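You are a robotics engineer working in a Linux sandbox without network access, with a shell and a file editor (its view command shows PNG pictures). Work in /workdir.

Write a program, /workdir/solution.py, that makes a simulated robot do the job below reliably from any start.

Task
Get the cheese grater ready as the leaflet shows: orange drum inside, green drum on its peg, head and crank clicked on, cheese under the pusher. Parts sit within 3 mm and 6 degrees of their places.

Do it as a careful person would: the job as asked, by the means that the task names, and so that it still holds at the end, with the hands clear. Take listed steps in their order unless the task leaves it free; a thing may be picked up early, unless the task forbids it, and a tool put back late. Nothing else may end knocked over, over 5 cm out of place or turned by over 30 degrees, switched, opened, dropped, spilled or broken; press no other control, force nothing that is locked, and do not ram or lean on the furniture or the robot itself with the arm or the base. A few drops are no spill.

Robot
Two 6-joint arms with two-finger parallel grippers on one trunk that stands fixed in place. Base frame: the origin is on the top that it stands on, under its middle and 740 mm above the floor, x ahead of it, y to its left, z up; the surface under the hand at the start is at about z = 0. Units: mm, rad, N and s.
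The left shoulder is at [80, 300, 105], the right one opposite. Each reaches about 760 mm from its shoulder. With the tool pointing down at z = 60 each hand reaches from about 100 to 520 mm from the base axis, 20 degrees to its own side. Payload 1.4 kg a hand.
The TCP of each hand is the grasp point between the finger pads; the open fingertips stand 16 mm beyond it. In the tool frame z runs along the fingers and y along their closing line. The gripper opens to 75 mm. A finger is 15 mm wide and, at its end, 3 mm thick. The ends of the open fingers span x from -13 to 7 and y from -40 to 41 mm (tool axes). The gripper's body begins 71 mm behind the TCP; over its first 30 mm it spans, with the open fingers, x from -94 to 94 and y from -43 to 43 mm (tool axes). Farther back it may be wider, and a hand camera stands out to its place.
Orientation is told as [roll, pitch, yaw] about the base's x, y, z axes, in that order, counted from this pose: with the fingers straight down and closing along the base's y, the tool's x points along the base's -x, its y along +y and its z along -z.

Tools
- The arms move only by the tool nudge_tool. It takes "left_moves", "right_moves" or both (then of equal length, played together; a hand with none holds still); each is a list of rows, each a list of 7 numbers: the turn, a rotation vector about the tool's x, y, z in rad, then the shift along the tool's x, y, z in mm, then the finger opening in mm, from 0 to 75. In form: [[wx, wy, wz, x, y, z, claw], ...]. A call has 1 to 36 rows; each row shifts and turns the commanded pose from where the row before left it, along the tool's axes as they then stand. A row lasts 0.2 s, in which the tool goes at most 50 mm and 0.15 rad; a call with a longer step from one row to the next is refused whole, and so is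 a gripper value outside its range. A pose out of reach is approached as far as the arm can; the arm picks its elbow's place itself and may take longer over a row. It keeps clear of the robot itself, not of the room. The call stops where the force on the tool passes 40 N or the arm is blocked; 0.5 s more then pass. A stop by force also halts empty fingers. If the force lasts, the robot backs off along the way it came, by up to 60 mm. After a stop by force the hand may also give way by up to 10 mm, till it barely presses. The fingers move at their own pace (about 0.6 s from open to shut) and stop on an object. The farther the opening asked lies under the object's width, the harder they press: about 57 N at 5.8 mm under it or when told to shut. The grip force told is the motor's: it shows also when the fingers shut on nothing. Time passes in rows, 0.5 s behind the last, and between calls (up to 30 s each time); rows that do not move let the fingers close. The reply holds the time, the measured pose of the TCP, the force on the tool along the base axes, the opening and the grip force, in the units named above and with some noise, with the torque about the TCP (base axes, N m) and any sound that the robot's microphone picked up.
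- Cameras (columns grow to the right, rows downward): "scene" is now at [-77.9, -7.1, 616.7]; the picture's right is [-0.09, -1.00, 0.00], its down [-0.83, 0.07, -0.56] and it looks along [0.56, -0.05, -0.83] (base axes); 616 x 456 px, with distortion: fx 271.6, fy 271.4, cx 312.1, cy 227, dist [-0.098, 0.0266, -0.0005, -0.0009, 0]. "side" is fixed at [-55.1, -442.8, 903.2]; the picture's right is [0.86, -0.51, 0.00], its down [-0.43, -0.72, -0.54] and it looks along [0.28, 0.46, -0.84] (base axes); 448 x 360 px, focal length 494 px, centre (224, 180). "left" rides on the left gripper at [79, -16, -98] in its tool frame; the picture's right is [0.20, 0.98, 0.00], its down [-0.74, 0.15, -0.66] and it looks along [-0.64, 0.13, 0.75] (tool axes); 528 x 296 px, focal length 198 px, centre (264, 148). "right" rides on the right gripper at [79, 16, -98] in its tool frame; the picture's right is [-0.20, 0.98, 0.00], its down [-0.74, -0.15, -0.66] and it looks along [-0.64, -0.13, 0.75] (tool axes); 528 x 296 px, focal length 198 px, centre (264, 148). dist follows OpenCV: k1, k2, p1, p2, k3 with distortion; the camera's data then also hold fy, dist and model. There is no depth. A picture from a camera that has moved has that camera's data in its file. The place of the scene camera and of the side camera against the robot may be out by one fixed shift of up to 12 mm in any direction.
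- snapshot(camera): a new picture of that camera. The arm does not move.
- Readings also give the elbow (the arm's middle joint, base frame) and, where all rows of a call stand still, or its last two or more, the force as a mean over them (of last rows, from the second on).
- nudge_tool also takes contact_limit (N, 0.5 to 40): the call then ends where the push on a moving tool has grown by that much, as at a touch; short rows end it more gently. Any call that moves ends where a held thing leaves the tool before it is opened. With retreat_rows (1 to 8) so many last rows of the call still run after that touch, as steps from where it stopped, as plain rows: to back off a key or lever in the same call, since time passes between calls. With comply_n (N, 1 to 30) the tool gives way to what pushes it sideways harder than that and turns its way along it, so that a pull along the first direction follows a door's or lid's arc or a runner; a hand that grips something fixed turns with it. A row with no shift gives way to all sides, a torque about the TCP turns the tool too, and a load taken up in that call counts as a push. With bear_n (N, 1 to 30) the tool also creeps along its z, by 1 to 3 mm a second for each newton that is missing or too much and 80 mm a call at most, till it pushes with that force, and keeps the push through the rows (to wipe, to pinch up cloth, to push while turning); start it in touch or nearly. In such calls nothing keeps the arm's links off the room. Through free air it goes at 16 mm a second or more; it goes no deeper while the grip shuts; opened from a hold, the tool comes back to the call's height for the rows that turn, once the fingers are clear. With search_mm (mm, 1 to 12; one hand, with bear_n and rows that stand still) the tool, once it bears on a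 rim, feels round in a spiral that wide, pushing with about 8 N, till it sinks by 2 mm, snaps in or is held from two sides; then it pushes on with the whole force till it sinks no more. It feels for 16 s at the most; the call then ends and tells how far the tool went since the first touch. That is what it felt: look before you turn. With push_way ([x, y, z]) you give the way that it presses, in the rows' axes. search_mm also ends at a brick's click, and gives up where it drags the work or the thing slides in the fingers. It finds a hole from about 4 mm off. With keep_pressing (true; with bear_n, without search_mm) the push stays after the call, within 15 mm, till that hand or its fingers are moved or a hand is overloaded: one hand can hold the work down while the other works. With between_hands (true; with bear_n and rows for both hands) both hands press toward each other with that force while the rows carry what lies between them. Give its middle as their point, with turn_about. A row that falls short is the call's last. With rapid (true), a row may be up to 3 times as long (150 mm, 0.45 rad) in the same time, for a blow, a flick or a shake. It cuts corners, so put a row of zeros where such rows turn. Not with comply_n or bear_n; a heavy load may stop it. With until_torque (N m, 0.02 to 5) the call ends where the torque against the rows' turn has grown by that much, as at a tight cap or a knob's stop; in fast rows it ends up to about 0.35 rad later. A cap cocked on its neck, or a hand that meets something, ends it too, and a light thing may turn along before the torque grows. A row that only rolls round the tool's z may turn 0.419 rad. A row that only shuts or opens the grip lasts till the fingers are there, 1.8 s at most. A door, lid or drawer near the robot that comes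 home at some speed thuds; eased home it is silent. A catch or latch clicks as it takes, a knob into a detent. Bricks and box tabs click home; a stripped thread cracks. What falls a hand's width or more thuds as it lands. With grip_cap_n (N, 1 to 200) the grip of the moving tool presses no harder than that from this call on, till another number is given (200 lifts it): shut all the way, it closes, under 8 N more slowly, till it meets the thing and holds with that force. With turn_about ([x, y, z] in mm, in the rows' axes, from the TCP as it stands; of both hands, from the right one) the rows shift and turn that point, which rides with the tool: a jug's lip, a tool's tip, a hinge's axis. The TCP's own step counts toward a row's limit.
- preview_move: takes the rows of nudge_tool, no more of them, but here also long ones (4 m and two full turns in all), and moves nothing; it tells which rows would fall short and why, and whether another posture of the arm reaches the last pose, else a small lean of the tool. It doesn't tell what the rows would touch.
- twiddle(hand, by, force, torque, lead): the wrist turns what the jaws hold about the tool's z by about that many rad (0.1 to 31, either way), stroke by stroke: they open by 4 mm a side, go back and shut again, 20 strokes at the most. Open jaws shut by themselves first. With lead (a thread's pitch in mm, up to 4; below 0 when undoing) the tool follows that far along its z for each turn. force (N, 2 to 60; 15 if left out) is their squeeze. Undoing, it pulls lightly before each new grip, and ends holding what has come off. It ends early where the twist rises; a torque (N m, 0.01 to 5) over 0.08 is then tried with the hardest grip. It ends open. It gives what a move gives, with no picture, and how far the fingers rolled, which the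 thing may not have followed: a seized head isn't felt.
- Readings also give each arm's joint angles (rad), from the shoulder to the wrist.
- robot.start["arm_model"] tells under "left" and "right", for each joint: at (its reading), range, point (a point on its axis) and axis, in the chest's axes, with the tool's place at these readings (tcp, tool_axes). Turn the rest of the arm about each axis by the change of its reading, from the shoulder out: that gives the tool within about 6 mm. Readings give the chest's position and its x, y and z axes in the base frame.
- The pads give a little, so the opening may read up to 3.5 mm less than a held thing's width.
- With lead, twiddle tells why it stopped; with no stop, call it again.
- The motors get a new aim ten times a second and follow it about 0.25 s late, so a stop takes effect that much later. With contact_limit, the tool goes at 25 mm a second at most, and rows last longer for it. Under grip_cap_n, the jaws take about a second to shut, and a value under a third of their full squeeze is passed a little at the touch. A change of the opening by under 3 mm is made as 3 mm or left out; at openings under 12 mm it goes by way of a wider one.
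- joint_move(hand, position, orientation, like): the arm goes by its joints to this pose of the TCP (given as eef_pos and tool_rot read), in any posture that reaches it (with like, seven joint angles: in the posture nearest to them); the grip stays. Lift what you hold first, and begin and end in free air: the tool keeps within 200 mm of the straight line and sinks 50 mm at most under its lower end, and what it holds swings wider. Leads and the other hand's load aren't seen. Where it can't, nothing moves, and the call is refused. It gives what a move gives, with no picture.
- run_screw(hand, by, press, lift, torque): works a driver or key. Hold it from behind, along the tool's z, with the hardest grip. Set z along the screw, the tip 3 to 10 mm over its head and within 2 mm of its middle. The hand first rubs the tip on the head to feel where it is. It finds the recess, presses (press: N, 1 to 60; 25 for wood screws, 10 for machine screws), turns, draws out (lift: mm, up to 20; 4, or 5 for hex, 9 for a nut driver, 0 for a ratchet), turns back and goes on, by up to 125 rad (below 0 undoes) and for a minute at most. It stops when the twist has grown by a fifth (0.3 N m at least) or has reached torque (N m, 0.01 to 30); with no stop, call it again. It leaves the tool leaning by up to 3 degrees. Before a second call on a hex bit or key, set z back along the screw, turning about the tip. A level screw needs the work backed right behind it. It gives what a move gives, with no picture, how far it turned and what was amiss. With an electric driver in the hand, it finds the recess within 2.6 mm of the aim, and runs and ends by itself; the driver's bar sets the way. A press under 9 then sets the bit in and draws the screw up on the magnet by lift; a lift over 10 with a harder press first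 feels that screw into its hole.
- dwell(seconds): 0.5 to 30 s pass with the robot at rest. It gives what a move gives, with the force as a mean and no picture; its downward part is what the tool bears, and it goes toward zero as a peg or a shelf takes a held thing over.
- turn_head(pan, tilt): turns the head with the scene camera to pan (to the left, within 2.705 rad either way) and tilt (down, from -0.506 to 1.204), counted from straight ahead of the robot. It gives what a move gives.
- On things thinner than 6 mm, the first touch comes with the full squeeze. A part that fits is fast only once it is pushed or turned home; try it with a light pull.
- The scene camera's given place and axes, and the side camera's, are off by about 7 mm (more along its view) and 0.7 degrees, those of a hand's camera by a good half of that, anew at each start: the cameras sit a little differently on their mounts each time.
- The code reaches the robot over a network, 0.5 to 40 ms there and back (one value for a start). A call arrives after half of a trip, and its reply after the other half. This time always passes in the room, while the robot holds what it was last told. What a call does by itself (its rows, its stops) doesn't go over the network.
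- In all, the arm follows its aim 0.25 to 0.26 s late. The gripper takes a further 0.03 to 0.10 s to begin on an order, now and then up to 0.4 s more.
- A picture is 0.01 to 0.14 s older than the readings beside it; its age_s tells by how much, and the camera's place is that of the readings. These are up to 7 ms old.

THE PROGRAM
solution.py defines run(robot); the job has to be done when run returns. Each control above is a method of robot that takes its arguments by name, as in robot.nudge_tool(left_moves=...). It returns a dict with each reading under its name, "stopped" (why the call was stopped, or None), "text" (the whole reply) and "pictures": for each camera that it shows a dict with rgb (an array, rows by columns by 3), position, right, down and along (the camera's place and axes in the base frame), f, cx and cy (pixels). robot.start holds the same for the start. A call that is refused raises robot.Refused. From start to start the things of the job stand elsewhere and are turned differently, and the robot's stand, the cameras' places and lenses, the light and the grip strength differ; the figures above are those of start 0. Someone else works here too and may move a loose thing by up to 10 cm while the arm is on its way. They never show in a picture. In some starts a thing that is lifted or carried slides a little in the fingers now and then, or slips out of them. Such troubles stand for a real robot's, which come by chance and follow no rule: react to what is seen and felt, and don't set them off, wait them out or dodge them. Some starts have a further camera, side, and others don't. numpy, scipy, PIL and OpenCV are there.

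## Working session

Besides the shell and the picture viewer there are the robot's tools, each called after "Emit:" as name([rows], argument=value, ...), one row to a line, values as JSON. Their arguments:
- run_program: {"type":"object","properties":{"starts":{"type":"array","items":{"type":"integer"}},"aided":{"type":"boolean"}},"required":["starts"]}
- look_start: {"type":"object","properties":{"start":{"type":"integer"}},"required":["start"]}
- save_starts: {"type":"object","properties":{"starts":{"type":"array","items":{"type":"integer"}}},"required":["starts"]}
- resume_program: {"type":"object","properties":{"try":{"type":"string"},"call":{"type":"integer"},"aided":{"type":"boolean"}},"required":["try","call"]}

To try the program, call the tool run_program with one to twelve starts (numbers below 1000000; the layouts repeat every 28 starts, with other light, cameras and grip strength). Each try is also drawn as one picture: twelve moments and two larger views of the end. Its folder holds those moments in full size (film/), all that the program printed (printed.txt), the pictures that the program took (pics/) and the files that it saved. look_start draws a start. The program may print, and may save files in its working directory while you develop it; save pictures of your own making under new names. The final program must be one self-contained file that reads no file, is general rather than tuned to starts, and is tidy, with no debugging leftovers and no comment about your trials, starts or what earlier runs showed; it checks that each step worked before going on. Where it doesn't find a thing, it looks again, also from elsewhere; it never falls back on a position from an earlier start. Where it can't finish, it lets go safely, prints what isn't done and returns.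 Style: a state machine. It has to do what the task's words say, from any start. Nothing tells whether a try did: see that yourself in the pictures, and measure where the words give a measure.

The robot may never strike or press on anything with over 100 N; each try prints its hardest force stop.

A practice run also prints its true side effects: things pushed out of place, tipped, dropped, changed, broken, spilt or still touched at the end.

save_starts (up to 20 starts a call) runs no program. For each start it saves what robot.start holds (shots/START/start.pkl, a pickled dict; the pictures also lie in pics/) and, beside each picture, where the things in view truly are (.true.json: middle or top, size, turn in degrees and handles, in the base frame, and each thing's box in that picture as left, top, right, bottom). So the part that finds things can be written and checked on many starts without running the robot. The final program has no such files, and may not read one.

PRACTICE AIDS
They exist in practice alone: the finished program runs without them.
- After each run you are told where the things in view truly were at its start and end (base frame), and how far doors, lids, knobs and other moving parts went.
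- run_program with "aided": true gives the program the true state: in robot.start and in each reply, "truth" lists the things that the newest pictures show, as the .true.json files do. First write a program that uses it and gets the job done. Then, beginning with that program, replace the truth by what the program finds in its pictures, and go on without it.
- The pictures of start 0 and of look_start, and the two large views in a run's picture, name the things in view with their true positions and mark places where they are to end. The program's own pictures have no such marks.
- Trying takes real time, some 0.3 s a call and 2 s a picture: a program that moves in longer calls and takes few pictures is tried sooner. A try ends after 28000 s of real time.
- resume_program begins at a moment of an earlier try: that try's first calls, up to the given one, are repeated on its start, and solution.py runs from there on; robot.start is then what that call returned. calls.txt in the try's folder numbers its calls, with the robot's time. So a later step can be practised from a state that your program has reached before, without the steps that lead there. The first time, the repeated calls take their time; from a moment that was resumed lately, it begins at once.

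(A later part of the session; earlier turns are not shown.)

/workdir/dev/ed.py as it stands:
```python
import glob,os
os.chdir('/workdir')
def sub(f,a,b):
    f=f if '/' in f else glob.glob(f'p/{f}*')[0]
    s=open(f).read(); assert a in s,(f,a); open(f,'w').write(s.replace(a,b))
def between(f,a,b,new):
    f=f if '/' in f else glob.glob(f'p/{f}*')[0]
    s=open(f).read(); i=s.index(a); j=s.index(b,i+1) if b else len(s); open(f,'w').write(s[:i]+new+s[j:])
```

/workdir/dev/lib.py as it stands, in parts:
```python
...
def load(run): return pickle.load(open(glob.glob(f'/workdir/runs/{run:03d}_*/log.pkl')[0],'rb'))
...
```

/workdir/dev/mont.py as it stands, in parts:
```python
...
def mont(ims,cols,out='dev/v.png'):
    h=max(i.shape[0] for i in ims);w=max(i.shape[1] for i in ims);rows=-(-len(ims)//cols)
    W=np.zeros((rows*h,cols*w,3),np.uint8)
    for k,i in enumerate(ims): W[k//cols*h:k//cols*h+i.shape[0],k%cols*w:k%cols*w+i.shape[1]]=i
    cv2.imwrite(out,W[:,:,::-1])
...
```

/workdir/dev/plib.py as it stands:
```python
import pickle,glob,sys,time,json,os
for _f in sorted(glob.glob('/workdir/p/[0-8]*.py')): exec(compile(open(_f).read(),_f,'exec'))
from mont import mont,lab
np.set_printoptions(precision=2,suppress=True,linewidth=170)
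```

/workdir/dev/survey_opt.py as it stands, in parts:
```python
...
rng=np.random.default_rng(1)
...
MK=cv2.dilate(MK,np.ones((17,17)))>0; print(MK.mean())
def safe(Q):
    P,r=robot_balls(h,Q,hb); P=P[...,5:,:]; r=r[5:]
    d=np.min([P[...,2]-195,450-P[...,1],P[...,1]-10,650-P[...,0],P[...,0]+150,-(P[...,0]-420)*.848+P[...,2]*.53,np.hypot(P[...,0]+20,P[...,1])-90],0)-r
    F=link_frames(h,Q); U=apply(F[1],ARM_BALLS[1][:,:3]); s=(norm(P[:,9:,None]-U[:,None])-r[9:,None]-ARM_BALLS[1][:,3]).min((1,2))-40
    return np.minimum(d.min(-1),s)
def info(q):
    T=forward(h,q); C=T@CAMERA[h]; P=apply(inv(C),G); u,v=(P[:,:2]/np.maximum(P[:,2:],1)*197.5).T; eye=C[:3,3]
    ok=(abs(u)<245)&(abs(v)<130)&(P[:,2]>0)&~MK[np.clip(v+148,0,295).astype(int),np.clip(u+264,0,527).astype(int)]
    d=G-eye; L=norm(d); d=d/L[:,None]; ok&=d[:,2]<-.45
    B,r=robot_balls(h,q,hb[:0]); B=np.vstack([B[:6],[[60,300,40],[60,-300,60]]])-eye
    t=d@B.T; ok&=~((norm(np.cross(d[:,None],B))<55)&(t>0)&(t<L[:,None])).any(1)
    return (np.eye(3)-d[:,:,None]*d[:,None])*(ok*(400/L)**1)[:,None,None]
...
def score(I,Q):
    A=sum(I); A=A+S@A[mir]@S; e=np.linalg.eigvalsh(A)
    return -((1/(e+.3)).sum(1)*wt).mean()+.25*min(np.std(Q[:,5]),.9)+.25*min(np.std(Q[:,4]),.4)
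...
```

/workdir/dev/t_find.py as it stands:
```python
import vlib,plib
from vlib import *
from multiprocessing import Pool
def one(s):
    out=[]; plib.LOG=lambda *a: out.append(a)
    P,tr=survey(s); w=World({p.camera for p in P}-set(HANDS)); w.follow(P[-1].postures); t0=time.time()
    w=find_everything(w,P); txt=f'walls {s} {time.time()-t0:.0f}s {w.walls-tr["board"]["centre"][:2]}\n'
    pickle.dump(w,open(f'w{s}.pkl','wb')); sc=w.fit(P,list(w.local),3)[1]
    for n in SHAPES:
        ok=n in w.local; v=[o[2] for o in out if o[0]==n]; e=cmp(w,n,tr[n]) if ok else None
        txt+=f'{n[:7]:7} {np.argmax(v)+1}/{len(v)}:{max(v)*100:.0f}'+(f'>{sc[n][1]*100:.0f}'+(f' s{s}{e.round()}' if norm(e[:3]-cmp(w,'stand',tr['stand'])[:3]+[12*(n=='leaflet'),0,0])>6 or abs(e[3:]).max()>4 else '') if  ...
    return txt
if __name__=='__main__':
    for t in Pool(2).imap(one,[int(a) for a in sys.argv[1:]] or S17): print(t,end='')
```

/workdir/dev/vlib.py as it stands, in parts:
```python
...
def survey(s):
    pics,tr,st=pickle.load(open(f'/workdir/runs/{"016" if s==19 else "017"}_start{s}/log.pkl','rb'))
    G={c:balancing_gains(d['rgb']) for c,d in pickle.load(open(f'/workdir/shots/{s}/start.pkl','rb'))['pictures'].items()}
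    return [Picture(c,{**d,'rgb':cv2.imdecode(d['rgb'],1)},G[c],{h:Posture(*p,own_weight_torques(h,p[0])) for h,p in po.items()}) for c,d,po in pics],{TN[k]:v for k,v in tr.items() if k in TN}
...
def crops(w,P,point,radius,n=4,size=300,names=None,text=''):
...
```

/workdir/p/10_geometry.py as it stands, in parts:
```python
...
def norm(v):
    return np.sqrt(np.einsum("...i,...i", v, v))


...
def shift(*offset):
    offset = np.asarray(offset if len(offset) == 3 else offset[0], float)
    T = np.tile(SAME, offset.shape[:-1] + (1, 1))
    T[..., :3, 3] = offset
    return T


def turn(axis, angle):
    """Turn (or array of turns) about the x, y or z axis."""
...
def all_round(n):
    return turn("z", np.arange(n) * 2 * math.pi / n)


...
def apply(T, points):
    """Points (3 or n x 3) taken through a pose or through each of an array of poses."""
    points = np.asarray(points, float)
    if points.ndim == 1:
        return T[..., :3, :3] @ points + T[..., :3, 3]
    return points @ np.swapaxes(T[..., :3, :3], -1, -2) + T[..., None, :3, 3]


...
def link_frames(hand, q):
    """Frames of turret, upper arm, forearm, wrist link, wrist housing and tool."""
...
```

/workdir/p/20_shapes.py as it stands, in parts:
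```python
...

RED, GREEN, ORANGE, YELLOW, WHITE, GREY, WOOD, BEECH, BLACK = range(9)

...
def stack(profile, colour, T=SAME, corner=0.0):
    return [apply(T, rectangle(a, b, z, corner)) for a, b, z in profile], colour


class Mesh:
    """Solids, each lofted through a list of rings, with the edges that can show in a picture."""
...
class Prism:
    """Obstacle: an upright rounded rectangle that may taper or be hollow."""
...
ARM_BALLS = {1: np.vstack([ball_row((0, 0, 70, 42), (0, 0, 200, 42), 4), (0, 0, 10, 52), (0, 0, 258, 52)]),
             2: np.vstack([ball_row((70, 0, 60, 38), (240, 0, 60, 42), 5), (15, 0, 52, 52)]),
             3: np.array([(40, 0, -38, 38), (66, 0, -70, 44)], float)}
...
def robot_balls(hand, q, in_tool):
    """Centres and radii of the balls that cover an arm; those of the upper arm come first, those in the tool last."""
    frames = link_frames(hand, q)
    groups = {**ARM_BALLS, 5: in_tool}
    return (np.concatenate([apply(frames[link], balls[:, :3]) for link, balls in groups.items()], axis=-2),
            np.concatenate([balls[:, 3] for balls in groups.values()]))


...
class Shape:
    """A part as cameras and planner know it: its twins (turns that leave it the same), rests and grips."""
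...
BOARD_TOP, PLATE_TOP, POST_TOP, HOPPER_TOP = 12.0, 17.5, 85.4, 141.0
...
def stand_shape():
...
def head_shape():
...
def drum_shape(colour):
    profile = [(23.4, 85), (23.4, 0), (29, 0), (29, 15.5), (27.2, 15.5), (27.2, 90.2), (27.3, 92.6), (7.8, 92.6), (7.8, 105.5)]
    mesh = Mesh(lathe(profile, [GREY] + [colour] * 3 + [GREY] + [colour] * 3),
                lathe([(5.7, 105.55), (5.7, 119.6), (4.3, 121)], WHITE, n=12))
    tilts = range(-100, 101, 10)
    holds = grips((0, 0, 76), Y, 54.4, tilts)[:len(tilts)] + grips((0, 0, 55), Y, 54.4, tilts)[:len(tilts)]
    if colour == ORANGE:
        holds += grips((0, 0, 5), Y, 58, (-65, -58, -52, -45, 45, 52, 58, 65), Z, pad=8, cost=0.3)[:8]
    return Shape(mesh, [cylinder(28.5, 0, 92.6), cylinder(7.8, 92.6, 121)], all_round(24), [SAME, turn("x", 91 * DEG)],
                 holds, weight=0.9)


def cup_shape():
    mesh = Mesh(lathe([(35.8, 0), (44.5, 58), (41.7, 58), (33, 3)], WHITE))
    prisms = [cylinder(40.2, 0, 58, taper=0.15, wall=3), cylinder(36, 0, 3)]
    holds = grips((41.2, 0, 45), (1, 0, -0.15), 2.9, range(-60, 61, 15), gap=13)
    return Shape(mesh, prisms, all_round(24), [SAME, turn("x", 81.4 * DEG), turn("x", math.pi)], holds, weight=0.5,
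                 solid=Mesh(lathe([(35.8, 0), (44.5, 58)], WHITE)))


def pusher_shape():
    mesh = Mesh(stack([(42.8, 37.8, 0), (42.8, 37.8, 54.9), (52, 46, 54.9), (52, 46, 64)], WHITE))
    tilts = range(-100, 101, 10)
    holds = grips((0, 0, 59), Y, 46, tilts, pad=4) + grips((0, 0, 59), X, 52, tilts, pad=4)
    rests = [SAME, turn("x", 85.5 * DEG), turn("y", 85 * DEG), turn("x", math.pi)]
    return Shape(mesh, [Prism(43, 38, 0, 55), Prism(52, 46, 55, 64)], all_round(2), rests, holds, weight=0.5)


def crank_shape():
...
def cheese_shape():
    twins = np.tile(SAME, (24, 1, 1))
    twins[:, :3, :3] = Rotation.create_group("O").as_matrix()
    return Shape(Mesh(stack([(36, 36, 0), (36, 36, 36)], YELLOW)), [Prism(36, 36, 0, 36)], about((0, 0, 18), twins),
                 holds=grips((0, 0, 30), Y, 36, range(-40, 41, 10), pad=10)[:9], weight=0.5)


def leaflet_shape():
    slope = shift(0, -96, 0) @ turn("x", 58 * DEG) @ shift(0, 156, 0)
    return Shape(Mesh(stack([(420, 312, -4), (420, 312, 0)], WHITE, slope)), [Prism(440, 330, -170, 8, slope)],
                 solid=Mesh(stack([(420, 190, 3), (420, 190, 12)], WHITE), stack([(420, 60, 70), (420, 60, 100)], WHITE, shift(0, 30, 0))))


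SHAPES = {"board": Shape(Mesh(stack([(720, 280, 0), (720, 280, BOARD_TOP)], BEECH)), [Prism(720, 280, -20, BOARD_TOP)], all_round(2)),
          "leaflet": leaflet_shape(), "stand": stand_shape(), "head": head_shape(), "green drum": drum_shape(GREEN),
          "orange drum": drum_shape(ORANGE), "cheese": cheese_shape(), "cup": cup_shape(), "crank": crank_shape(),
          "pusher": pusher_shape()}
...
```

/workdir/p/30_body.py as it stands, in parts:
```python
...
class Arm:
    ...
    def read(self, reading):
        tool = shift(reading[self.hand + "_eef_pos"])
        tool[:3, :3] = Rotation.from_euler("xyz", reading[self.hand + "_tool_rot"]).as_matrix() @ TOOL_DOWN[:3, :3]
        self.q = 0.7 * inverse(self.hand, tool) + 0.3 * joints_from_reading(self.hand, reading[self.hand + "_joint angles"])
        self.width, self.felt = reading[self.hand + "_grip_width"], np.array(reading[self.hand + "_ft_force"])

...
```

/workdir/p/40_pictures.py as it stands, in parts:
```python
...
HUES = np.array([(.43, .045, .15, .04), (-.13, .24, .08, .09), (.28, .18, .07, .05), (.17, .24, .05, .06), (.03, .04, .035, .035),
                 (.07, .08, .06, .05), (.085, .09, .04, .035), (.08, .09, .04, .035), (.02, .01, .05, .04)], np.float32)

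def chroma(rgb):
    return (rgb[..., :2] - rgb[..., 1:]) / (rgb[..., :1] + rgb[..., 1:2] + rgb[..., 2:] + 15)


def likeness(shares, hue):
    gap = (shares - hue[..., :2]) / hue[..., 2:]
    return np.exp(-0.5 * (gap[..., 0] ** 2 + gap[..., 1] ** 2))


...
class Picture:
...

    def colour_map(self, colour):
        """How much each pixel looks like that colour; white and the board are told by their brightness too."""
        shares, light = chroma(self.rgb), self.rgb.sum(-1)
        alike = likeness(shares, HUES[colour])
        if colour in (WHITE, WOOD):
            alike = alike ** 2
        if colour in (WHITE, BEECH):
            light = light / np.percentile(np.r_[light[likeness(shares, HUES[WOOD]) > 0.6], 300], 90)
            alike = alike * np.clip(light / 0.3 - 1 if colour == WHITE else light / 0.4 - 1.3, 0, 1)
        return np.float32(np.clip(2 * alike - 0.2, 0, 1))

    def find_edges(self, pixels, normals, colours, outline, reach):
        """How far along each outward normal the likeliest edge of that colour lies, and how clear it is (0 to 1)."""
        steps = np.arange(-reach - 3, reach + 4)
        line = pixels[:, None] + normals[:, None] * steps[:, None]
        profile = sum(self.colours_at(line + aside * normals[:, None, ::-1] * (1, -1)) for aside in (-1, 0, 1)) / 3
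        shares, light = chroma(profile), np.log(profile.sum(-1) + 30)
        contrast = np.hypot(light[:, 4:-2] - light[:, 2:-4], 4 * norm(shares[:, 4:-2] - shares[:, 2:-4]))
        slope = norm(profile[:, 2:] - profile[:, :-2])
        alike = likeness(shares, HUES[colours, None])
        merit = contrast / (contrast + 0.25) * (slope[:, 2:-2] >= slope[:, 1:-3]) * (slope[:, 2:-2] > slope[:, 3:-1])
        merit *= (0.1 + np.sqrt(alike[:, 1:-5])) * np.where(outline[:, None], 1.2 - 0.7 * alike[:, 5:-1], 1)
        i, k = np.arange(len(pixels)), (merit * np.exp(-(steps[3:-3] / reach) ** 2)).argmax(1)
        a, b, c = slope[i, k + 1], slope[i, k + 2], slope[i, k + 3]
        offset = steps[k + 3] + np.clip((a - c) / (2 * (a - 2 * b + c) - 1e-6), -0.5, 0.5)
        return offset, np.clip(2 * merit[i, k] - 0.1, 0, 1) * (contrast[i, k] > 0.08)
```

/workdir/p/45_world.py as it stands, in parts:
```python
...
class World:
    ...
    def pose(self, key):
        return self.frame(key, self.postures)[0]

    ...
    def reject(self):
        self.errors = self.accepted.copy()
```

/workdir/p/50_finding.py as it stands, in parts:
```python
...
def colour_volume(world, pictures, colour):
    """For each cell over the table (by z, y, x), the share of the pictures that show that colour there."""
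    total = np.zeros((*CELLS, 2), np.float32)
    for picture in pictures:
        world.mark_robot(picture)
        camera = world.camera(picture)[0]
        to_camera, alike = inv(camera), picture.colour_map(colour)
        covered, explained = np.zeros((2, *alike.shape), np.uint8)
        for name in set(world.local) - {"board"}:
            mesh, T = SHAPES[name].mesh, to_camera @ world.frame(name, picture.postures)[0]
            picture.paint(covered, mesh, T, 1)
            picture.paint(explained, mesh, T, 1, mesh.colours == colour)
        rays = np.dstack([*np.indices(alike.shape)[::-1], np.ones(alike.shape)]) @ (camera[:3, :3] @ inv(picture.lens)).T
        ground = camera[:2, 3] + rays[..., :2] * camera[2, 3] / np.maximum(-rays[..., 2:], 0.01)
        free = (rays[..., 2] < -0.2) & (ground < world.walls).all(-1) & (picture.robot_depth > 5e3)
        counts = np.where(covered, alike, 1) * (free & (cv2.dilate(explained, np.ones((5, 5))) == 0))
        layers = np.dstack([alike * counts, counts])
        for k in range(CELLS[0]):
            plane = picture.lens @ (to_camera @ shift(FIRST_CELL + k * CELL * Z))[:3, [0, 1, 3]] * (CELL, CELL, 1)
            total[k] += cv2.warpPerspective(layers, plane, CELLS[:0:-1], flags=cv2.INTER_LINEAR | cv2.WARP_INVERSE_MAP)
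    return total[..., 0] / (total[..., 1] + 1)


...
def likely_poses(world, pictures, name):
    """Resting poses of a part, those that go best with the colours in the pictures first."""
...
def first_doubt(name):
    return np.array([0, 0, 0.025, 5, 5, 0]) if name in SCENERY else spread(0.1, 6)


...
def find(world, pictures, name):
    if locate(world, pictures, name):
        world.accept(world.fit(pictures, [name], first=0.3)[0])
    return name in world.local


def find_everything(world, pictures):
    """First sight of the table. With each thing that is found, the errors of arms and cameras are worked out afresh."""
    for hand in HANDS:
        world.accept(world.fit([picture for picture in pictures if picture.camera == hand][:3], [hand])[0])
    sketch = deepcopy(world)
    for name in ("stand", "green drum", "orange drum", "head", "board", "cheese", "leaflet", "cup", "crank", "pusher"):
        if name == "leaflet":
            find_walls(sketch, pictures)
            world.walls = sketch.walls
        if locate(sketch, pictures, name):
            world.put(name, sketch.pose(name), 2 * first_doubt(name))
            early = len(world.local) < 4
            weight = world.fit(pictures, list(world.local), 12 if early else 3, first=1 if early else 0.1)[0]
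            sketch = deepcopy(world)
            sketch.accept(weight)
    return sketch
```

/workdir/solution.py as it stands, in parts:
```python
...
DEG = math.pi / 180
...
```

View /workdir/dev/v.png

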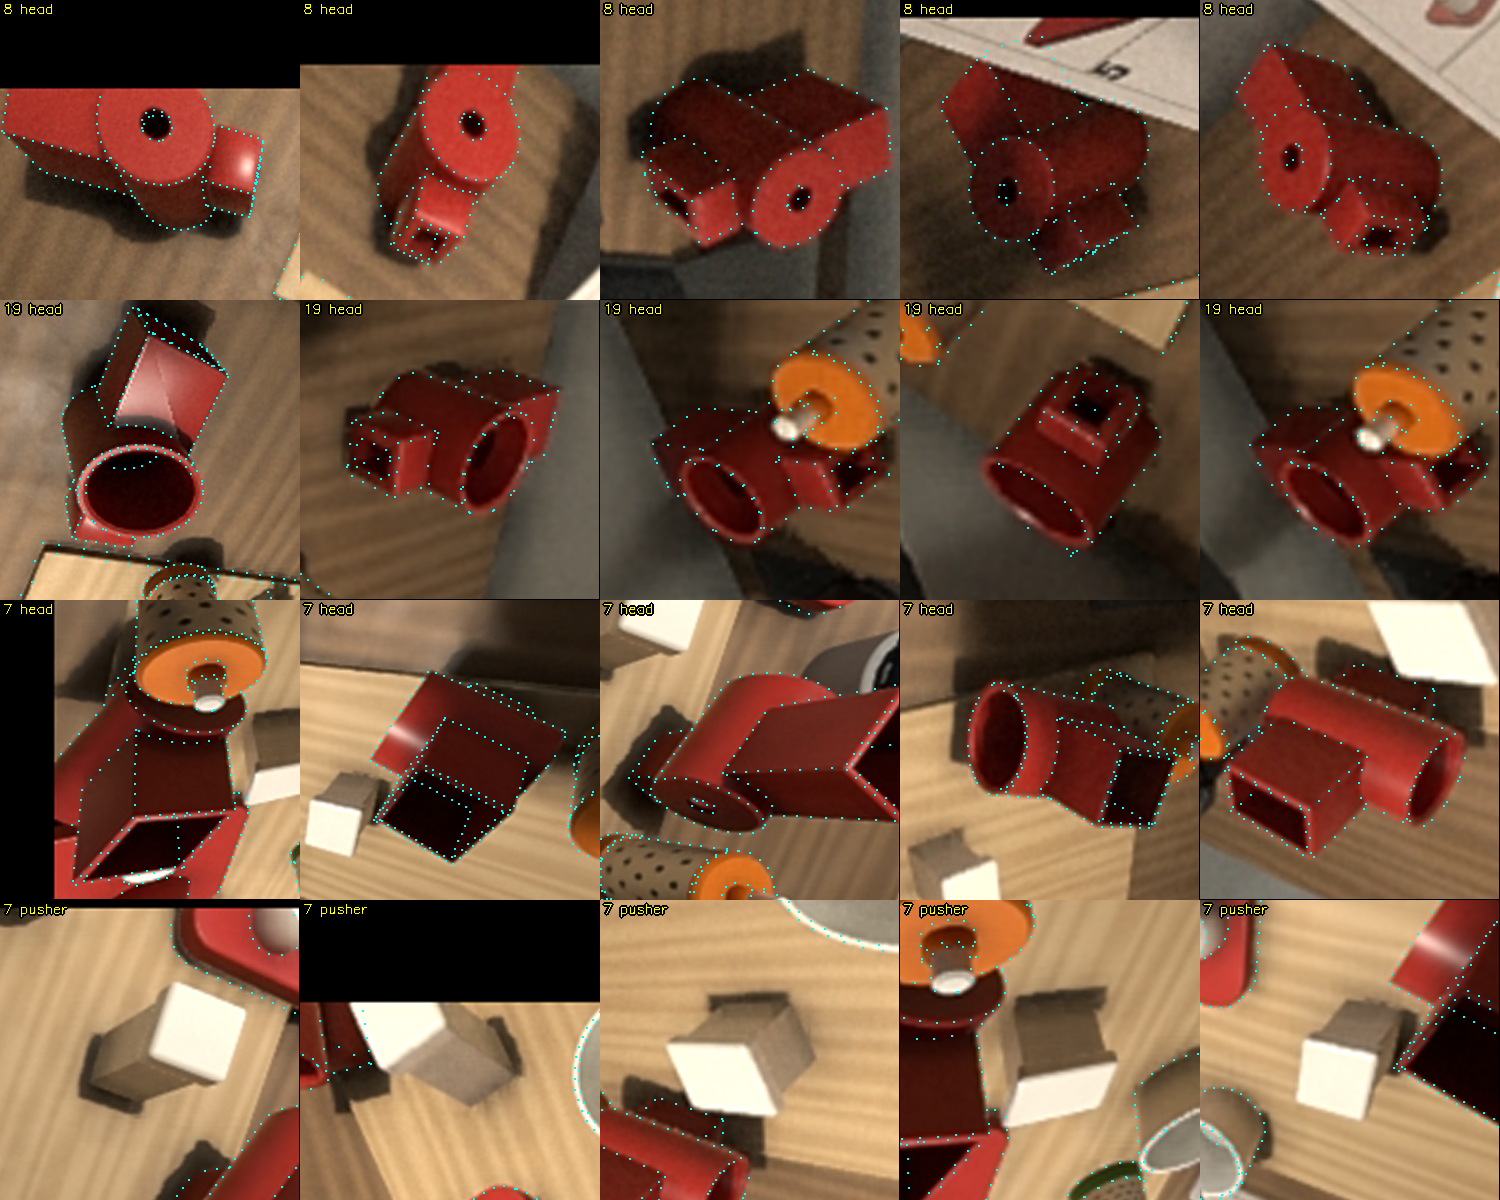

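```bash
cd /workdir/dev && python3 - <<'E'
from ed import *
sub('20','WOOD, BEECH, BLACK = range(9)','WOOD, BEECH, PAPER, BLACK = range(10)')
sub('40','(.08, .09, .04, .035), ','(.08, .09, .04, .035), (.03, .04, .035, .035),\n                 ')
between('40','    def colour_map','    def find_edges','''    def colour_map(self, colour):
        """How much each pixel speaks for a colour. White and the board are told by their brightness too, and the leaflet
        by there being no wood to see where it stands."""
        shares, light = chroma(self.rgb), self.rgb.sum(-1)
        alike, wood = likeness(shares, HUES[colour]), likeness(shares, HUES[WOOD]) > 0.55
        light /= np.percentile(np.r_[light[wood], 300], 90)
        special = {WHITE: np.clip(2 * alike ** 2 * np.clip(light / 0.3 - 1, 0, 1) - 0.2, 0, 1), WOOD: wood,
                   BEECH: wood * np.clip((light - 0.75) / 0.4, -1, 1), PAPER: 1 - 3 * wood}
        return np.float32(special.get(colour, np.clip(2 * alike - 0.2, 0, 1)))

''')
between('20','    return Shape(Mesh(stack([(420, 312, -4)','SHAPES =','''    return Shape(Mesh(stack([(420, 312, -4), (420, 312, 0)], PAPER, slope)), [Prism(440, 330, -170, 8, slope)],
                 solid=Mesh(stack([(420, 190, 0), (420, 190, 1)], PAPER)))


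def board_shape():
    rim = [(680, 240, 6), (720, 280, 6), (720, 280, BOARD_TOP), (680, 240, BOARD_TOP), (680, 240, 6)]
    return Shape(Mesh(stack([(720, 280, 0), (720, 280, BOARD_TOP)], BEECH)), [Prism(720, 280, -20, BOARD_TOP)], all_round(2),
                 solid=Mesh(stack(rim, BEECH)))


''')
between('20','SHAPES =','SCENERY','''SHAPES = {"stand": stand_shape(), "green drum": drum_shape(GREEN), "board": board_shape(), "orange drum": drum_shape(ORANGE),
          "head": head_shape(), "cheese": cheese_shape(), "leaflet": leaflet_shape(), "cup": cup_shape(),
          "crank": crank_shape(), "pusher": pusher_shape()}
''')
sub('50','''("stand", "green drum", "orange drum", "head", "board", "cheese", "leaflet", "cup", "crank", "pusher")''','SHAPES')
E
OMP_NUM_THREADS=1 python3 t_find.py > t.out; for n in walls stand board leaflet head green orange cheese cup crank pusher; do echo $n $(grep ^$n t.out | cut -c7- | tr -s ' ' | tr '\n' '|'); done
```

```text
walls 0 31s [406. 591.]|1 32s [406. 640.]|2 38s [419. 587.]|4 32s [403. 607.]|7 37s [405. 627.]|8 40s [407. 595.]|9 39s [413. 635.]|12 42s [397. 619.]|14 31s [409. 617.]|16 36s [401. 627.]|20 30s [402. 610.]|24 25s [403. 601.]|19 26s [391. 617.]|
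stand 1/1:88>87| 1/1:84>81| 7/10:76>84| 7/10:72>84| 1/1:83>84| 1/1:87>83| 7/7:83>83| 1/10:78>79| 1/1:83>87| 1/1:84>87| 1/1:86>84| 1/1:84>83| 1/1:81>85|
board 8/8:14 s0NONE| 2/8:22 s1NONE| 7/8:22 s2NONE| 3/8:22 s4NONE| 7/8:22 s7NONE| 7/8:28 s8NONE| 7/8:21 s9NONE| 4/8:18 s12NONE| 8/8:16 s14NONE| 7/8:27 s16NONE| 8/8:26 s20NONE| 7/8:30 s24NONE| 7/8:23 s19NONE|
leaflet t 10/10:14 s0NONE|t 10/10:10 s1NONE|t 8/10:11 s2NONE|t 5/10:20 s4NONE|t 9/10:18 s7NONE|t 6/10:20 s8NONE|t 1/10:19 s9NONE|t 2/10:23 s12NONE|t 10/10:13 s14NONE|t 7/10:14 s16NONE|t 5/10:15 s20NONE|t 8/10:23 s24NONE|t 8/10:18 s19NONE|
head 1/1:87>87| 1/1:86>86| 1/1:82>86| 1/1:89>89| 3/20:77>78| 6/20:78>78 s8[ -1. 4. 2. 101. -1.]| 1/1:87>86| 1/1:83>84| 1/1:84>85| 1/1:88>88| 1/1:87>86| 1/1:86>87| 1/1:79>78 s19[-9. 3. 3. 11. -0.]|
green d 1/9:78>78|d 1/9:79>80|d 9/9:76>76|d 1/9:71>77|d 1/1:80>80|d 1/9:76>77|d 1/9:78>78|d 1/9:75>78|d 1/9:74>73|d 9/9:75>75|d 1/1:80>80|d 1/9:79>79|d 1/9:79>79|
orange 1/9:72>74| 9/9:73>77| 9/9:69>73| 9/9:66>77| 1/9:59>69| 1/9:65>70| 1/9:55>63| 1/9:74>75| 9/9:65>66| 1/9:60>70| 1/9:69>73| 1/9:71>77| 9/9:75>76|
cheese 1/1:89>89 s0[ 1. -1. 3. 1. -90.]| 2/2:87>92| 1/1:89>90| 1/1:93>92| 1/1:93>92| 1/1:89>92| 1/1:87>88| 1/1:91>91| 1/1:87>88| 1/1:93>93| 1/1:94>93| 2/2:87>90| 1/1:88>89|
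cup 2/2:86>85| 2/2:87>88| 11/11:79>80| 2/2:83>83| 2/2:85>84| 2/2:85>85| 2/2:85>85| 2/11:79>81| 2/2:85>85| 2/2:83>83| 2/2:83>83| 2/2:86>86| 2/2:84>82|
crank 1/1:84>84| 1/1:86>86| 1/1:81>81| 1/1:86>85| 1/1:86>88| 1/1:84>85| 1/1:84>83| 1/1:86>86| 1/1:84>84| 2/2:84>84| 1/1:87>87| 11/11:89>88| 1/1:83>83|
pusher 3/3:82>81| 11/11:81>82| 14/14:29 s2NONE| 1/1:83>84| 14/14:33 s7NONE| 12/12:80>80| 13/14:77>78| 4/14:77>78| 2/2:80>80| 9/14:78>77| 1/1:83>84| 3/3:81>81| 13/14:79>77|/workdir/p/50_finding.py:27: RuntimeWarning: divide by zero encountered in divide
  return total[..., 0] / (total[..., 1] + 1)
/workdir/p/50_finding.py:27: RuntimeWarning: divide by zero encountered in divide
  return total[..., 0] / (total[..., 1] + 1)
```

```bash
cd /workdir/dev && python3 - <<'E'
from ed import *
sub('40','PAPER: 1 - 3 * wood','PAPER: np.where(wood, -2, alike)')
sub('50','np.where(covered, alike, 1)','np.where(covered, np.maximum(alike, 0), 1)')
E
cat > find.sh <<'E'
OMP_NUM_THREADS=1 python3 t_find.py $@ > t.out; for n in walls stand board leaflet head green orange cheese cup crank pusher; do echo $n $(grep ^$n t.out | cut -c7- | tr -s ' ' | tr '\n' '|'); done
E
sh find.sh | grep -E '^(board|leaflet|cup|pusher|orange)'
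```

```text
board 1/8:77>84| 1/8:73>84| 1/8:66>75| 7/8:67>77| 1/8:72>81| 1/1:81>86| 1/1:81>85| 1/8:77>83| 1/1:87>91| 1/1:82>88| 1/1:80>89| 7/8:77>87| 1/1:79>84|
leaflet t 3/10:66>66|t 7/10:79>76|t 7/10:67>80|t 7/10:74>74|t 7/10:71>75|t 7/10:60>64|t 2/10:72>74|t 2/10:66>71|t 2/10:72>74|t 7/10:52>54|t 2/10:62>64|t 1/10:60>61|t 2/10:59>63|
orange 1/9:72>73| 1/9:72>77| 1/9:67>73| 1/9:67>77| 1/9:57>71| 1/9:66>69| 1/9:57>59| 1/9:74>75| 9/9:66>62| 1/9:59>67| 1/9:70>73| 9/9:71>77| 1/9:74>75|
cup 2/2:86>86| 2/2:87>87| 11/11:79>79| 2/2:81>81| 2/2:86>86| 2/2:84>85| 2/2:84>85| 2/2:80>80| 2/2:86>85| 2/2:82>82| 2/2:84>85| 2/2:85>86| 2/2:82>83|
pusher 1/1:82>82| 11/11:81>81| 12/14:31 s2NONE| 1/1:83>84| 7/14:74>74| 3/3:81>81| 13/14:79>79| 2/14:79>79| 2/14:80>79| 2/14:77>76| 1/1:82>82| 13/14:81>80| 2/14:77>78|
```

```bash
cd /workdir/dev && cat > t2.py <<'E'
import plib
from vlib import *
ims=[]
for s,n,r in ((2,'pusher',70),(9,'orange drum',80),(14,'orange drum',80),(16,'leaflet',300)):
    P,tr=survey(s); w=pickle.load(open(f'w{s}.pkl','rb')); print(tr[n]); 
    ims+=(crops(w,P,tr[n]['centre'],r,5,text=f'{s} {n}')+[np.zeros((9,9,3))]*5)[:5]
    if n=='pusher':
        for T in islice(likely_poses(w,P,n),14): print(apply(T,SHAPES[n].mesh.centre).round(),end='')
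mont(ims,5,'v.png')
E
OMP_NUM_THREADS=1 python3 t2.py
```

```text
{'name': 'food pusher', 'centre': [135.0, 46.0, 21.0], 'size': [52.0, 46.0, 64.0], 'yaw': -83.0, 'tilt': 85, 'foot_top_z': [-4.0, 47.0]}
[522.  16.  21.][540.  22.  24.][534.  22.  21.][534.  10.  21.][522.  16.  21.][534.  22.  21.][522.   4.  24.][ 522. -326.   21.][522.  22.  24.][528.  16.  24.][ 534. -170.   21.][522.  16.  21.][ 510. -164.   21.][ 516. -116.   21.]{'name': 'coarse drum', 'centre': [324.0, 402.0, 28.0], 'size': [58.0, 58.0, 121.0], 'yaw': 171.0, 'tilt': 91, 'foot_top_z': [-9.0, 65.0]}
{'name': 'coarse drum', 'centre': [560.0, 329.0, 28.0], 'size': [58.0, 58.0, 121.0], 'yaw': -78.0, 'tilt': 91, 'foot_top_z': [-5.0, 61.0]}
{'name': 'cheese grater leaflet', 'centre': [610.0, -122.0, 133.0], 'size': [420.0, 193.0, 265.0], 'yaw': -87.0, 'tilt': 0, 'foot_top_z': [0.0, 265.0]}
```

View /workdir/dev/v.png

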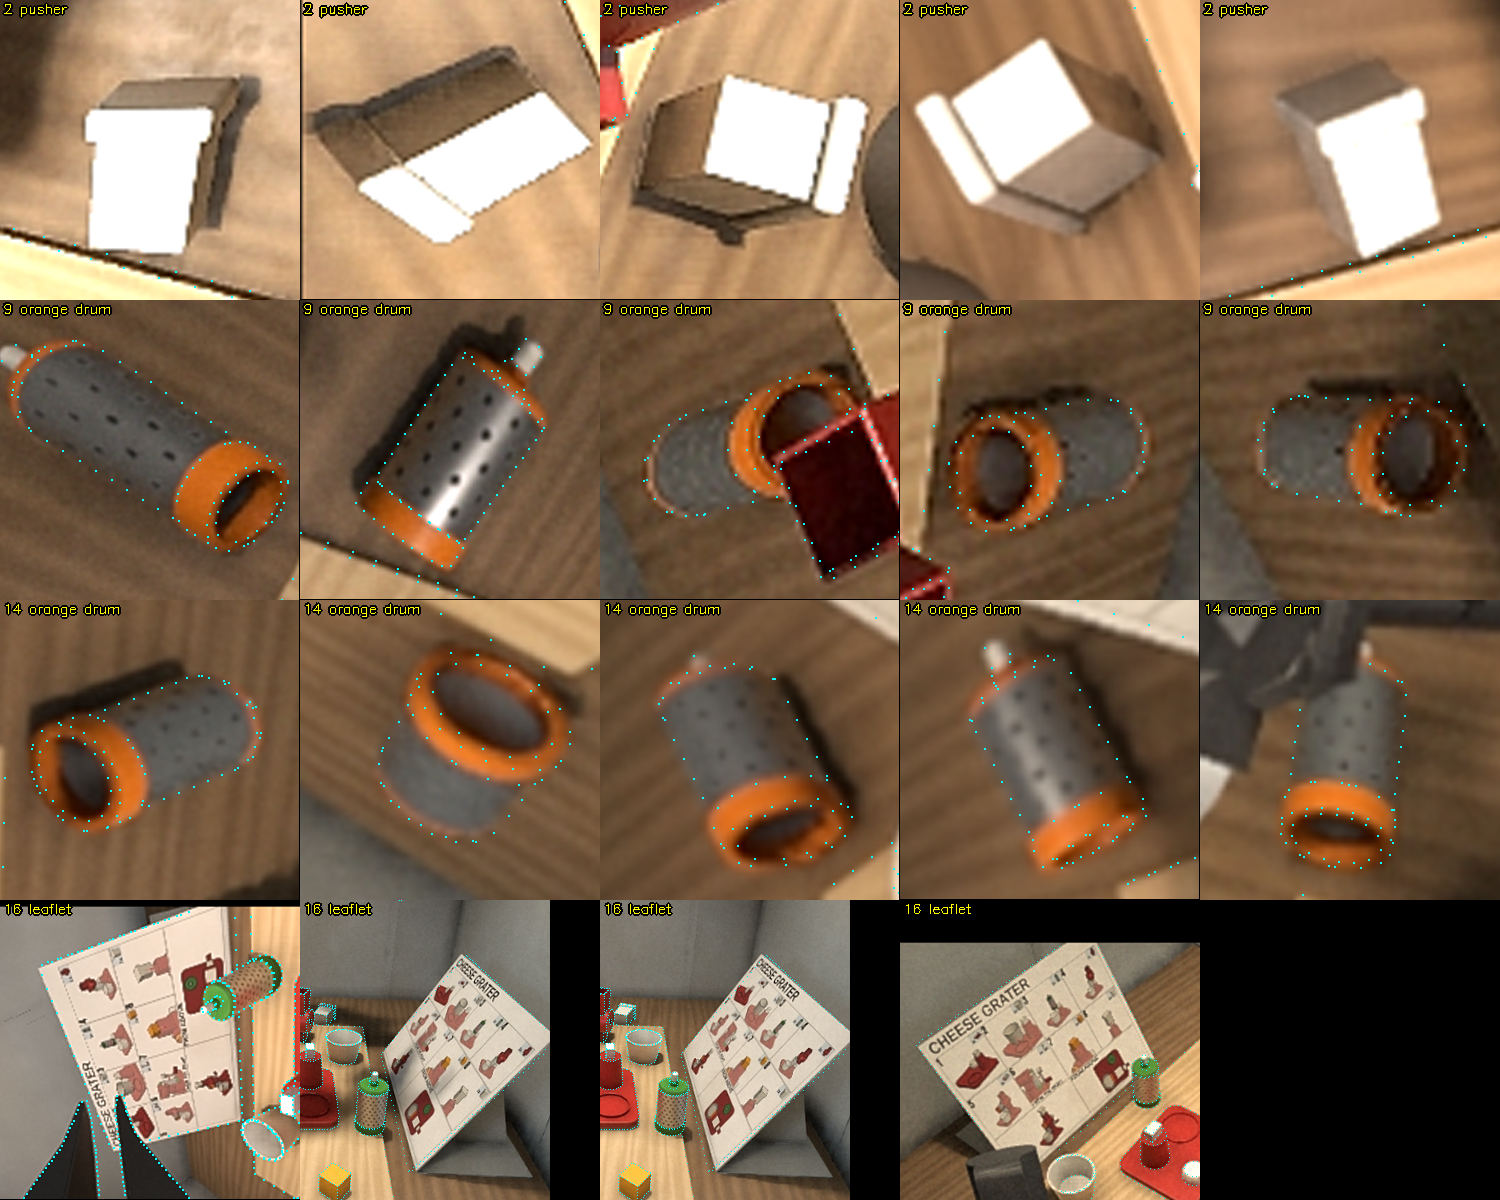

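```bash
cd /workdir/dev && python3 - <<'E'
from ed import *
sub('50','1, mesh.colours == colour)','1, likeness(HUES[mesh.colours, :2], HUES[colour]) > 0.25)')
sub('20','profile = [(23.4, 85), (23.4, 0),','profile = [(23.4, 85), (23.4, 15.5), (23.4, 0),')
sub('20','[GREY] + [colour] * 3 + [GREY]','[GREY] + [colour] * 4 + [GREY]')
E
cat > t2.py <<'E'
import plib
from vlib import *
D=[(survey(s)[0],pickle.load(open(f'w{s}.pkl','rb'))) for s in (16,20,1,24)]
def f(a,l,wd,z):
    slope = shift(0, -96, z) @ turn("x", a * DEG) @ shift(0, l/2, 0); SHAPES['leaflet'].mesh=Mesh(stack([(wd, l, -3), (wd, l, 0)], PAPER, slope)); r=[]
    for P,w in D:
        w.reject(); w.put('leaflet',w.pose('leaflet'),first_doubt('leaflet')); r.append(w.fit(P,['leaflet'],5)[1]['leaflet'][1])
    return np.mean(r)
x=np.array([58,312,420,0.]); b=f(*x); print(b)
for it in range(3):
    for k,d in enumerate((1,3,3,2)):
        for s in (1,-1):
            y=x.copy(); y[k]+=s*d; v=f(*y)
            if v>b: x,b=y,v; break
    print(x,b)
E
OMP_NUM_THREADS=1 python3 t2.py
```

```text
0.6509967879707557
[ 59. 315. 423.   2.] 0.7207108830396745
[ 60. 315. 423.   2.] 0.7608605620084858
[ 60. 315. 423.   2.] 0.7608605620084858
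```

```bash
cd /workdir/dev && python3 - <<'E'
from ed import *
sub('20','slope = shift(0, -96, 0) @ turn("x", 58 * DEG)','slope = shift(0, -96, 2) @ turn("x", 60 * DEG)')
sub('20','[(420, 312, -4), (420, 312, 0)]','[(422, 313, -3), (422, 313, 0)]')
E
sh find.sh
cat survey_opt.py | tail -22
```

```text
walls 0 29s [406. 585.]|1 30s [406. 640.]|2 39s [419. 581.]|4 31s [403. 607.]|7 40s [405. 627.]|8 35s [401. 595.]|9 33s [407. 635.]|12 37s [391. 613.]|14 30s [403. 611.]|16 33s [401. 627.]|20 33s [408. 604.]|24 29s [403. 601.]|19 31s [391. 611.]|
stand 1/1:88>88| 1/1:84>81| 7/10:76>83| 7/10:72>84| 1/1:83>84| 1/1:87>84| 7/7:83>82| 1/10:78>78| 1/1:83>87| 1/1:84>87| 1/1:86>84| 1/1:84>83| 1/1:81>86|
board 1/8:78>84| 1/8:73>85| 1/8:66>81| 1/8:66>76| 1/8:72>82| 1/1:82>85| 1/1:80>87| 1/8:77>85| 1/1:87>91| 1/1:81>88| 1/1:80>92| 1/8:77>87| 1/1:79>86|
leaflet t 1/1:80>81|t 2/2:88>83|t 2/10:75>84|t 2/2:80>82|t 2/2:81>86|t 2/10:72>74|t 2/2:81>83 s9[-10. 8. 3. 1. 0.]|t 2/2:80>84|t 2/2:83>84|t 7/10:64>70|t 2/10:73>74|t 2/10:76>77|t 7/10:74>72 s19[-23. 3. 3. -0. 0.]|
head 1/1:87>87| 1/1:86>86| 1/1:85>87| 1/1:89>90| 2/20:77>79| 6/20:78>83 s8[ -1. 4. -1. 113. -1.]| 1/1:87>87| 1/1:84>84| 1/1:85>84| 1/1:88>89| 1/1:87>87| 1/1:85>85| 1/1:79>80 s19[-9. 3. 2. 73. -0.]|
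green d 1/9:78>78|d 1/9:78>79|d 1/9:74>71|d 9/9:70>74|d 1/9:79>81|d 1/9:77>76|d 1/9:78>78|d 2/9:76>78|d 1/9:74>75|d 9/9:75>75|d 1/9:79>79|d 1/9:79>78|d 9/9:80>79|
orange 1/9:72>74| 1/9:72>75| 9/9:67>73| 1/9:66>76| 9/9:57>69| 1/9:66>70| 1/9:55>61| 1/9:74>75| 9/9:65>65| 1/9:57>67| 9/9:71>74| 1/9:72>76| 1/9:74>74|
cheese 1/1:89>90 s0[ -0. -1. 1. 1. -90.]| 1/1:90>93| 3/3:88>87| 1/1:89>91| 1/1:93>93| 1/1:90>91| 1/1:87>87| 1/1:91>91| 1/1:91>90| 1/1:93>94| 2/2:94>92| 2/2:88>88| 1/1:88>89|
cup 2/2:85>85| 2/2:88>88| 1/11:79>77| 2/2:80>82| 2/2:85>85| 1/1:84>85| 2/2:84>85| 2/11:79>80| 2/2:86>86| 2/2:81>82| 2/2:85>84| 2/2:86>86| 2/2:83>83|
crank 1/1:83>83| 1/1:85>85| 1/1:80>82| 1/1:90>90| 1/1:87>87| 1/1:84>85| 1/1:82>83| 1/1:87>86| 1/1:84>84| 2/2:84>85| 1/1:86>86| 11/11:88>89| 1/1:81>80|
pusher 1/1:81>81| 10/10:82>81| 13/14:71>69| 1/1:83>84| 5/14:74>74| 3/3:81>81| 3/14:77>78| 13/14:79>78| 13/14:80>79| 2/14:77>77| 1/14:80>80| 13/14:81>81| 3/14:77>77|
Q=rng.uniform([-1.3,-.9,.7,.2,-.9,-1.9],[.9,.8,2.2,1.45,.9,1.9],(20000,6)); Q=Q[safe(Q)>0][:1500]; print(len(Q)); I=[info(q) for q in Q]
K=7; sel=list(range(K))
for it in range(2):
  for k in range(K):
    sel[k]=max(range(len(Q)),key=lambda j:score([I[i] for i in sel[:k]+[j]+sel[k+1:]],Q[sel[:k]+[j]+sel[k+1:]]))
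q=Q[sel]; I=[I[i] for i in sel]; best=score(I,q); print(best)
for it in range(6000):
    k=it%K; c=q.copy(); c[k]=np.clip(c[k]+rng.normal(size=6)*.06,[-1.3,-.9,.7,.2,-.9,-1.9],[.9,.8,2.2,1.45,.9,1.9]).round(2)
    if safe(c[k:k+1])[0]<0: continue
    J=list(I); J[k]=info(c[k]); s=score(J,c)
    if s>best: best,q,I=s,c,J
import itertools
home=np.array([0,-.1,1.3,1.4,0,0])
s=np.vstack([q,home]); DD=np.array([[np.abs(a-b).max()+.05*max(0,-safe(np.linspace(a,b,20)).min()) for a in s] for b in s])
def L(o): return DD[(K,)+o[:-1],o].sum()
q=q[list(min(itertools.permutations(range(K)),key=L))]
print(best,q.round(2).tolist()); s=np.vstack([home,q]); print([safe(np.linspace(a,b,20)).min().round() for a,b in zip(s,s[1:])])
for a in q: C=forward(h,a)@CAMERA[h]; print(C[:3,3],C[:3,2])
n=sum(np.trace(i,axis1=1,axis2=2)>0 for i in I); print((n+n[mir]).reshape(13,28)[::-1,::-1])
for s in range(28):
    st=pickle.load(open(f'shots/{s}/start.pkl','rb'))
    if any(abs(st[h+'_eef_pos'][0]-398)+abs(abs(st[h+'_eef_pos'][1])-295)>25 for h in HANDS): print(s,*[(st[h+'_eef_pos'],st[h+'_tool_rot']) for h in HANDS])
```

```bash
cd /workdir/dev && python3 - <<'E'
s=open('survey_opt.py').read()
a=s.index('def safe(Q)'); b=s.index('def info')
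s=s[:a]+'''def safe(Q):
    P,r=robot_balls(h,Q,hb); e=(412-P[...,1]-r).min(-1); P=P[...,5:,:]; r=r[5:]
    d=np.min([P[...,2]-195,P[...,1]-25,630-P[...,0],P[...,0]+170,-(P[...,0]-420)*.848+P[...,2]*.53,np.hypot(P[...,0]+20,P[...,1])-90],0)-r
    F=link_frames(h,Q); U=apply(F[1],ARM_BALLS[1][:,:3]); s=(norm(P[:,9:,None]-U[:,None])-r[9:,None]-ARM_BALLS[1][:,3]).min((1,2))-40
    return np.min([d.min(-1),s,e],0)
'''+s[b:]
a=s.index('Q=rng.uniform'); b=s.index('for it in range(6000)')
s=s[:a]+'''K=7; q=np.array([(0.2, 0.27, 1.43, 1.42, -0.69, 1.54), (-1.05, -0.3, 1.42, 1.42, -0.15, 0.96),(-0.38, 0.28, 0.8, 1.08, -0.48, -1.9),(-1.0,-0.3,1.75,1.34,0.7,-1.73),(-0.12, -0.56, 2.0, 1.41, 0.4, -1.73), (0.0, -0.68, 1.81, 1.42, 0.27, -1.16), (-0.3, -0.6, 1.44, 1.42, 0.4, -1.26)])
I=[info(a) for a in q]; pen=lambda q: np.minimum(safe(q),0).sum()*.05; best=score(I,q)+pen(q); print(best,safe(q))
'''+s[b:]
s=s.replace("    if safe(c[k:k+1])[0]<0: continue\n","").replace("s=score(J,c)","s=score(J,c)+pen(c)").replace("2.2,1.45,.9,1.9]).round","2.2,1.42,.9,1.9]).round")
s=s[:s.index('for s in range(28)')]
open('survey_opt.py','w').write(s)
E
OMP_NUM_THREADS=1 python3 survey_opt.py; grep -h -i -E "sound|click|thud" ../runs/01[34]*/printed.txt | head -3; python3 - <<'E'
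import pickle
st=pickle.load(open('/workdir/shots/2/start.pkl','rb')); print([k for k in st])
for s in (2,4,19,25):
    st=pickle.load(open(f'/workdir/shots/{s}/start.pkl','rb')); print([(st[h+'_eef_pos'],st[h+'_tool_rot']) for h in ('left','right')])
E
```

```text
0.1859707719082719
-6.942223532927481 [-13.18 -11.7   22.16   8.82 -34.63 -32.38 -22.38]
-0.7888431794851283 [[0.14, 0.3, 1.28, 1.42, -0.6, 1.9], [-1.04, -0.3, 1.69, 1.42, -0.21, 0.91], [-0.1, -0.67, 1.91, 1.42, 0.12, -0.82], [-1.18, -0.33, 1.67, 1.42, 0.63, -1.89], [-0.43, -0.18, 0.99, 1.33, -0.14, -1.65], [-0.42, 0.33, 0.81, 1.09, -0.5, -1.9], [-0.38, -0.7, 2.02, 1.42, 0.66, -1.9]]
[np.float64(10.0), np.float64(-8.0), np.float64(-0.0), np.float64(-8.0), np.float64(1.0), np.float64(0.0), np.float64(0.0)]
[481.72 228.36 355.92] [-0.2   0.01 -0.98]
[ 34.44 109.16 328.26] [ 0.64 -0.27 -0.72]
[113.09 381.24 286.98] [ 0.81 -0.37 -0.46]
[264.73 165.97 424.66] [ 0.04 -0.31 -0.95]
[324.1  303.06 486.2 ] [ 0.23 -0.93 -0.28]
[518.88 176.05 413.29] [-0.17 -0.94 -0.28]
[218.25 384.84 386.31] [ 0.27 -0.17 -0.95]
[[ 4  5  6  6  6  6  6  5  5  6  6  5  4  6  6  4  5  6  6  5  5  6  6  6  6  6  5  4]
 [ 5  6  6  6  7  7  7  6  5  5  6  7  6  6  6  6  7  6  5  5  6  7  7  7  6  6  6  5]
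 [ 4  5  5  7  7  7  7  6  6  6  6  7  7  8  8  7  7  6  6  6  6  7  7  7  7  5  5  4]
 [ 4  5  6  6  6  6  6  8  7  7  6  7  9  9  9  9  7  6  7  7  8  6  6  6  6  6  5  4]
 [ 4  5  6  6  6  7  8  7  7  7  6  7  8 10 10  8  7  6  7  7  7  8  7  6  6  6  5  4]
 [ 4  4  5  7  7  7  7  7  7  8  7  7  7 10 10  7  7  7  8  7  7  7  7  7  7  5  4  4]
 [ 4  4  4  7  7  7  7  7  7  8  9  7  7  9  9  7  7  9  8  7  7  7  7  7  7  4  4  4]
 [ 3  4  4  5  8  7  7  7  8  8  8  9  7  7  7  7  9  8  8  8  7  7  7  8  5  4  4  3]
 [ 3  4  4  6  6  7  7  7  8  8  9  7  8  7  7  8  7  9  8  8  7  7  7  6  6  4  4  3]
 [ 3  3  4  5  6  7  7  8  8  9  8  7  9  9  9  9  7  8  9  8  8  7  7  6  5  4  3  3]
 [ 3  3  4  5  6  6  6  8  8  8  7  7  8  9  9  8  7  7  8  8  8  6  6  6  5  4  3  3]
 [ 3  3  3  5  6  6  7  7  7  8  7  6  6  7  7  6  6  7  8  7  7  7  6  6  5  3  3  3]
 [ 3  3  3  4  5  1  2  5  6  6  6  6  6  7  7  6  6  6  6  6  5  2  1  5  4  3  3  3]]
['stopped', 'text', 'clock', 'left_eef_pos', 'left_tool_rot', 'left_ft_force', 'left_ft_torque', 'left_grip_width', 'left_finger_force', 'left_joint angles', 'left_elbow', 'right_eef_pos', 'right_tool_rot', 'right_ft_force', 'right_ft_torque', 'right_grip_width', 'right_finger_force', 'right_joint angles', 'right_elbow', 'chest position', 'chest axes', 'pictures', 'arm_model']
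[([398.2, 294.8, 116.7], [-0.011, 0.007, 0.0]), ([387.3, -220.3, 122.1], [0.007, 0.03, 0.012])]
[([306.3, 295.6, 130.1], [-0.014, 0.002, -0.014]), ([397.7, -295.0, 122.7], [0.009, 0.023, -0.003])]
[([397.7, 294.6, 126.1], [-0.01, 0.009, 0.003]), ([198.3, -527.6, 123.8], [-0.007, -0.008, -0.003])]
[([388.9, 219.7, 129.0], [-0.012, 0.003, -0.001]), ([397.9, -294.8, 128.1], [0.009, 0.009, -0.002])]
```

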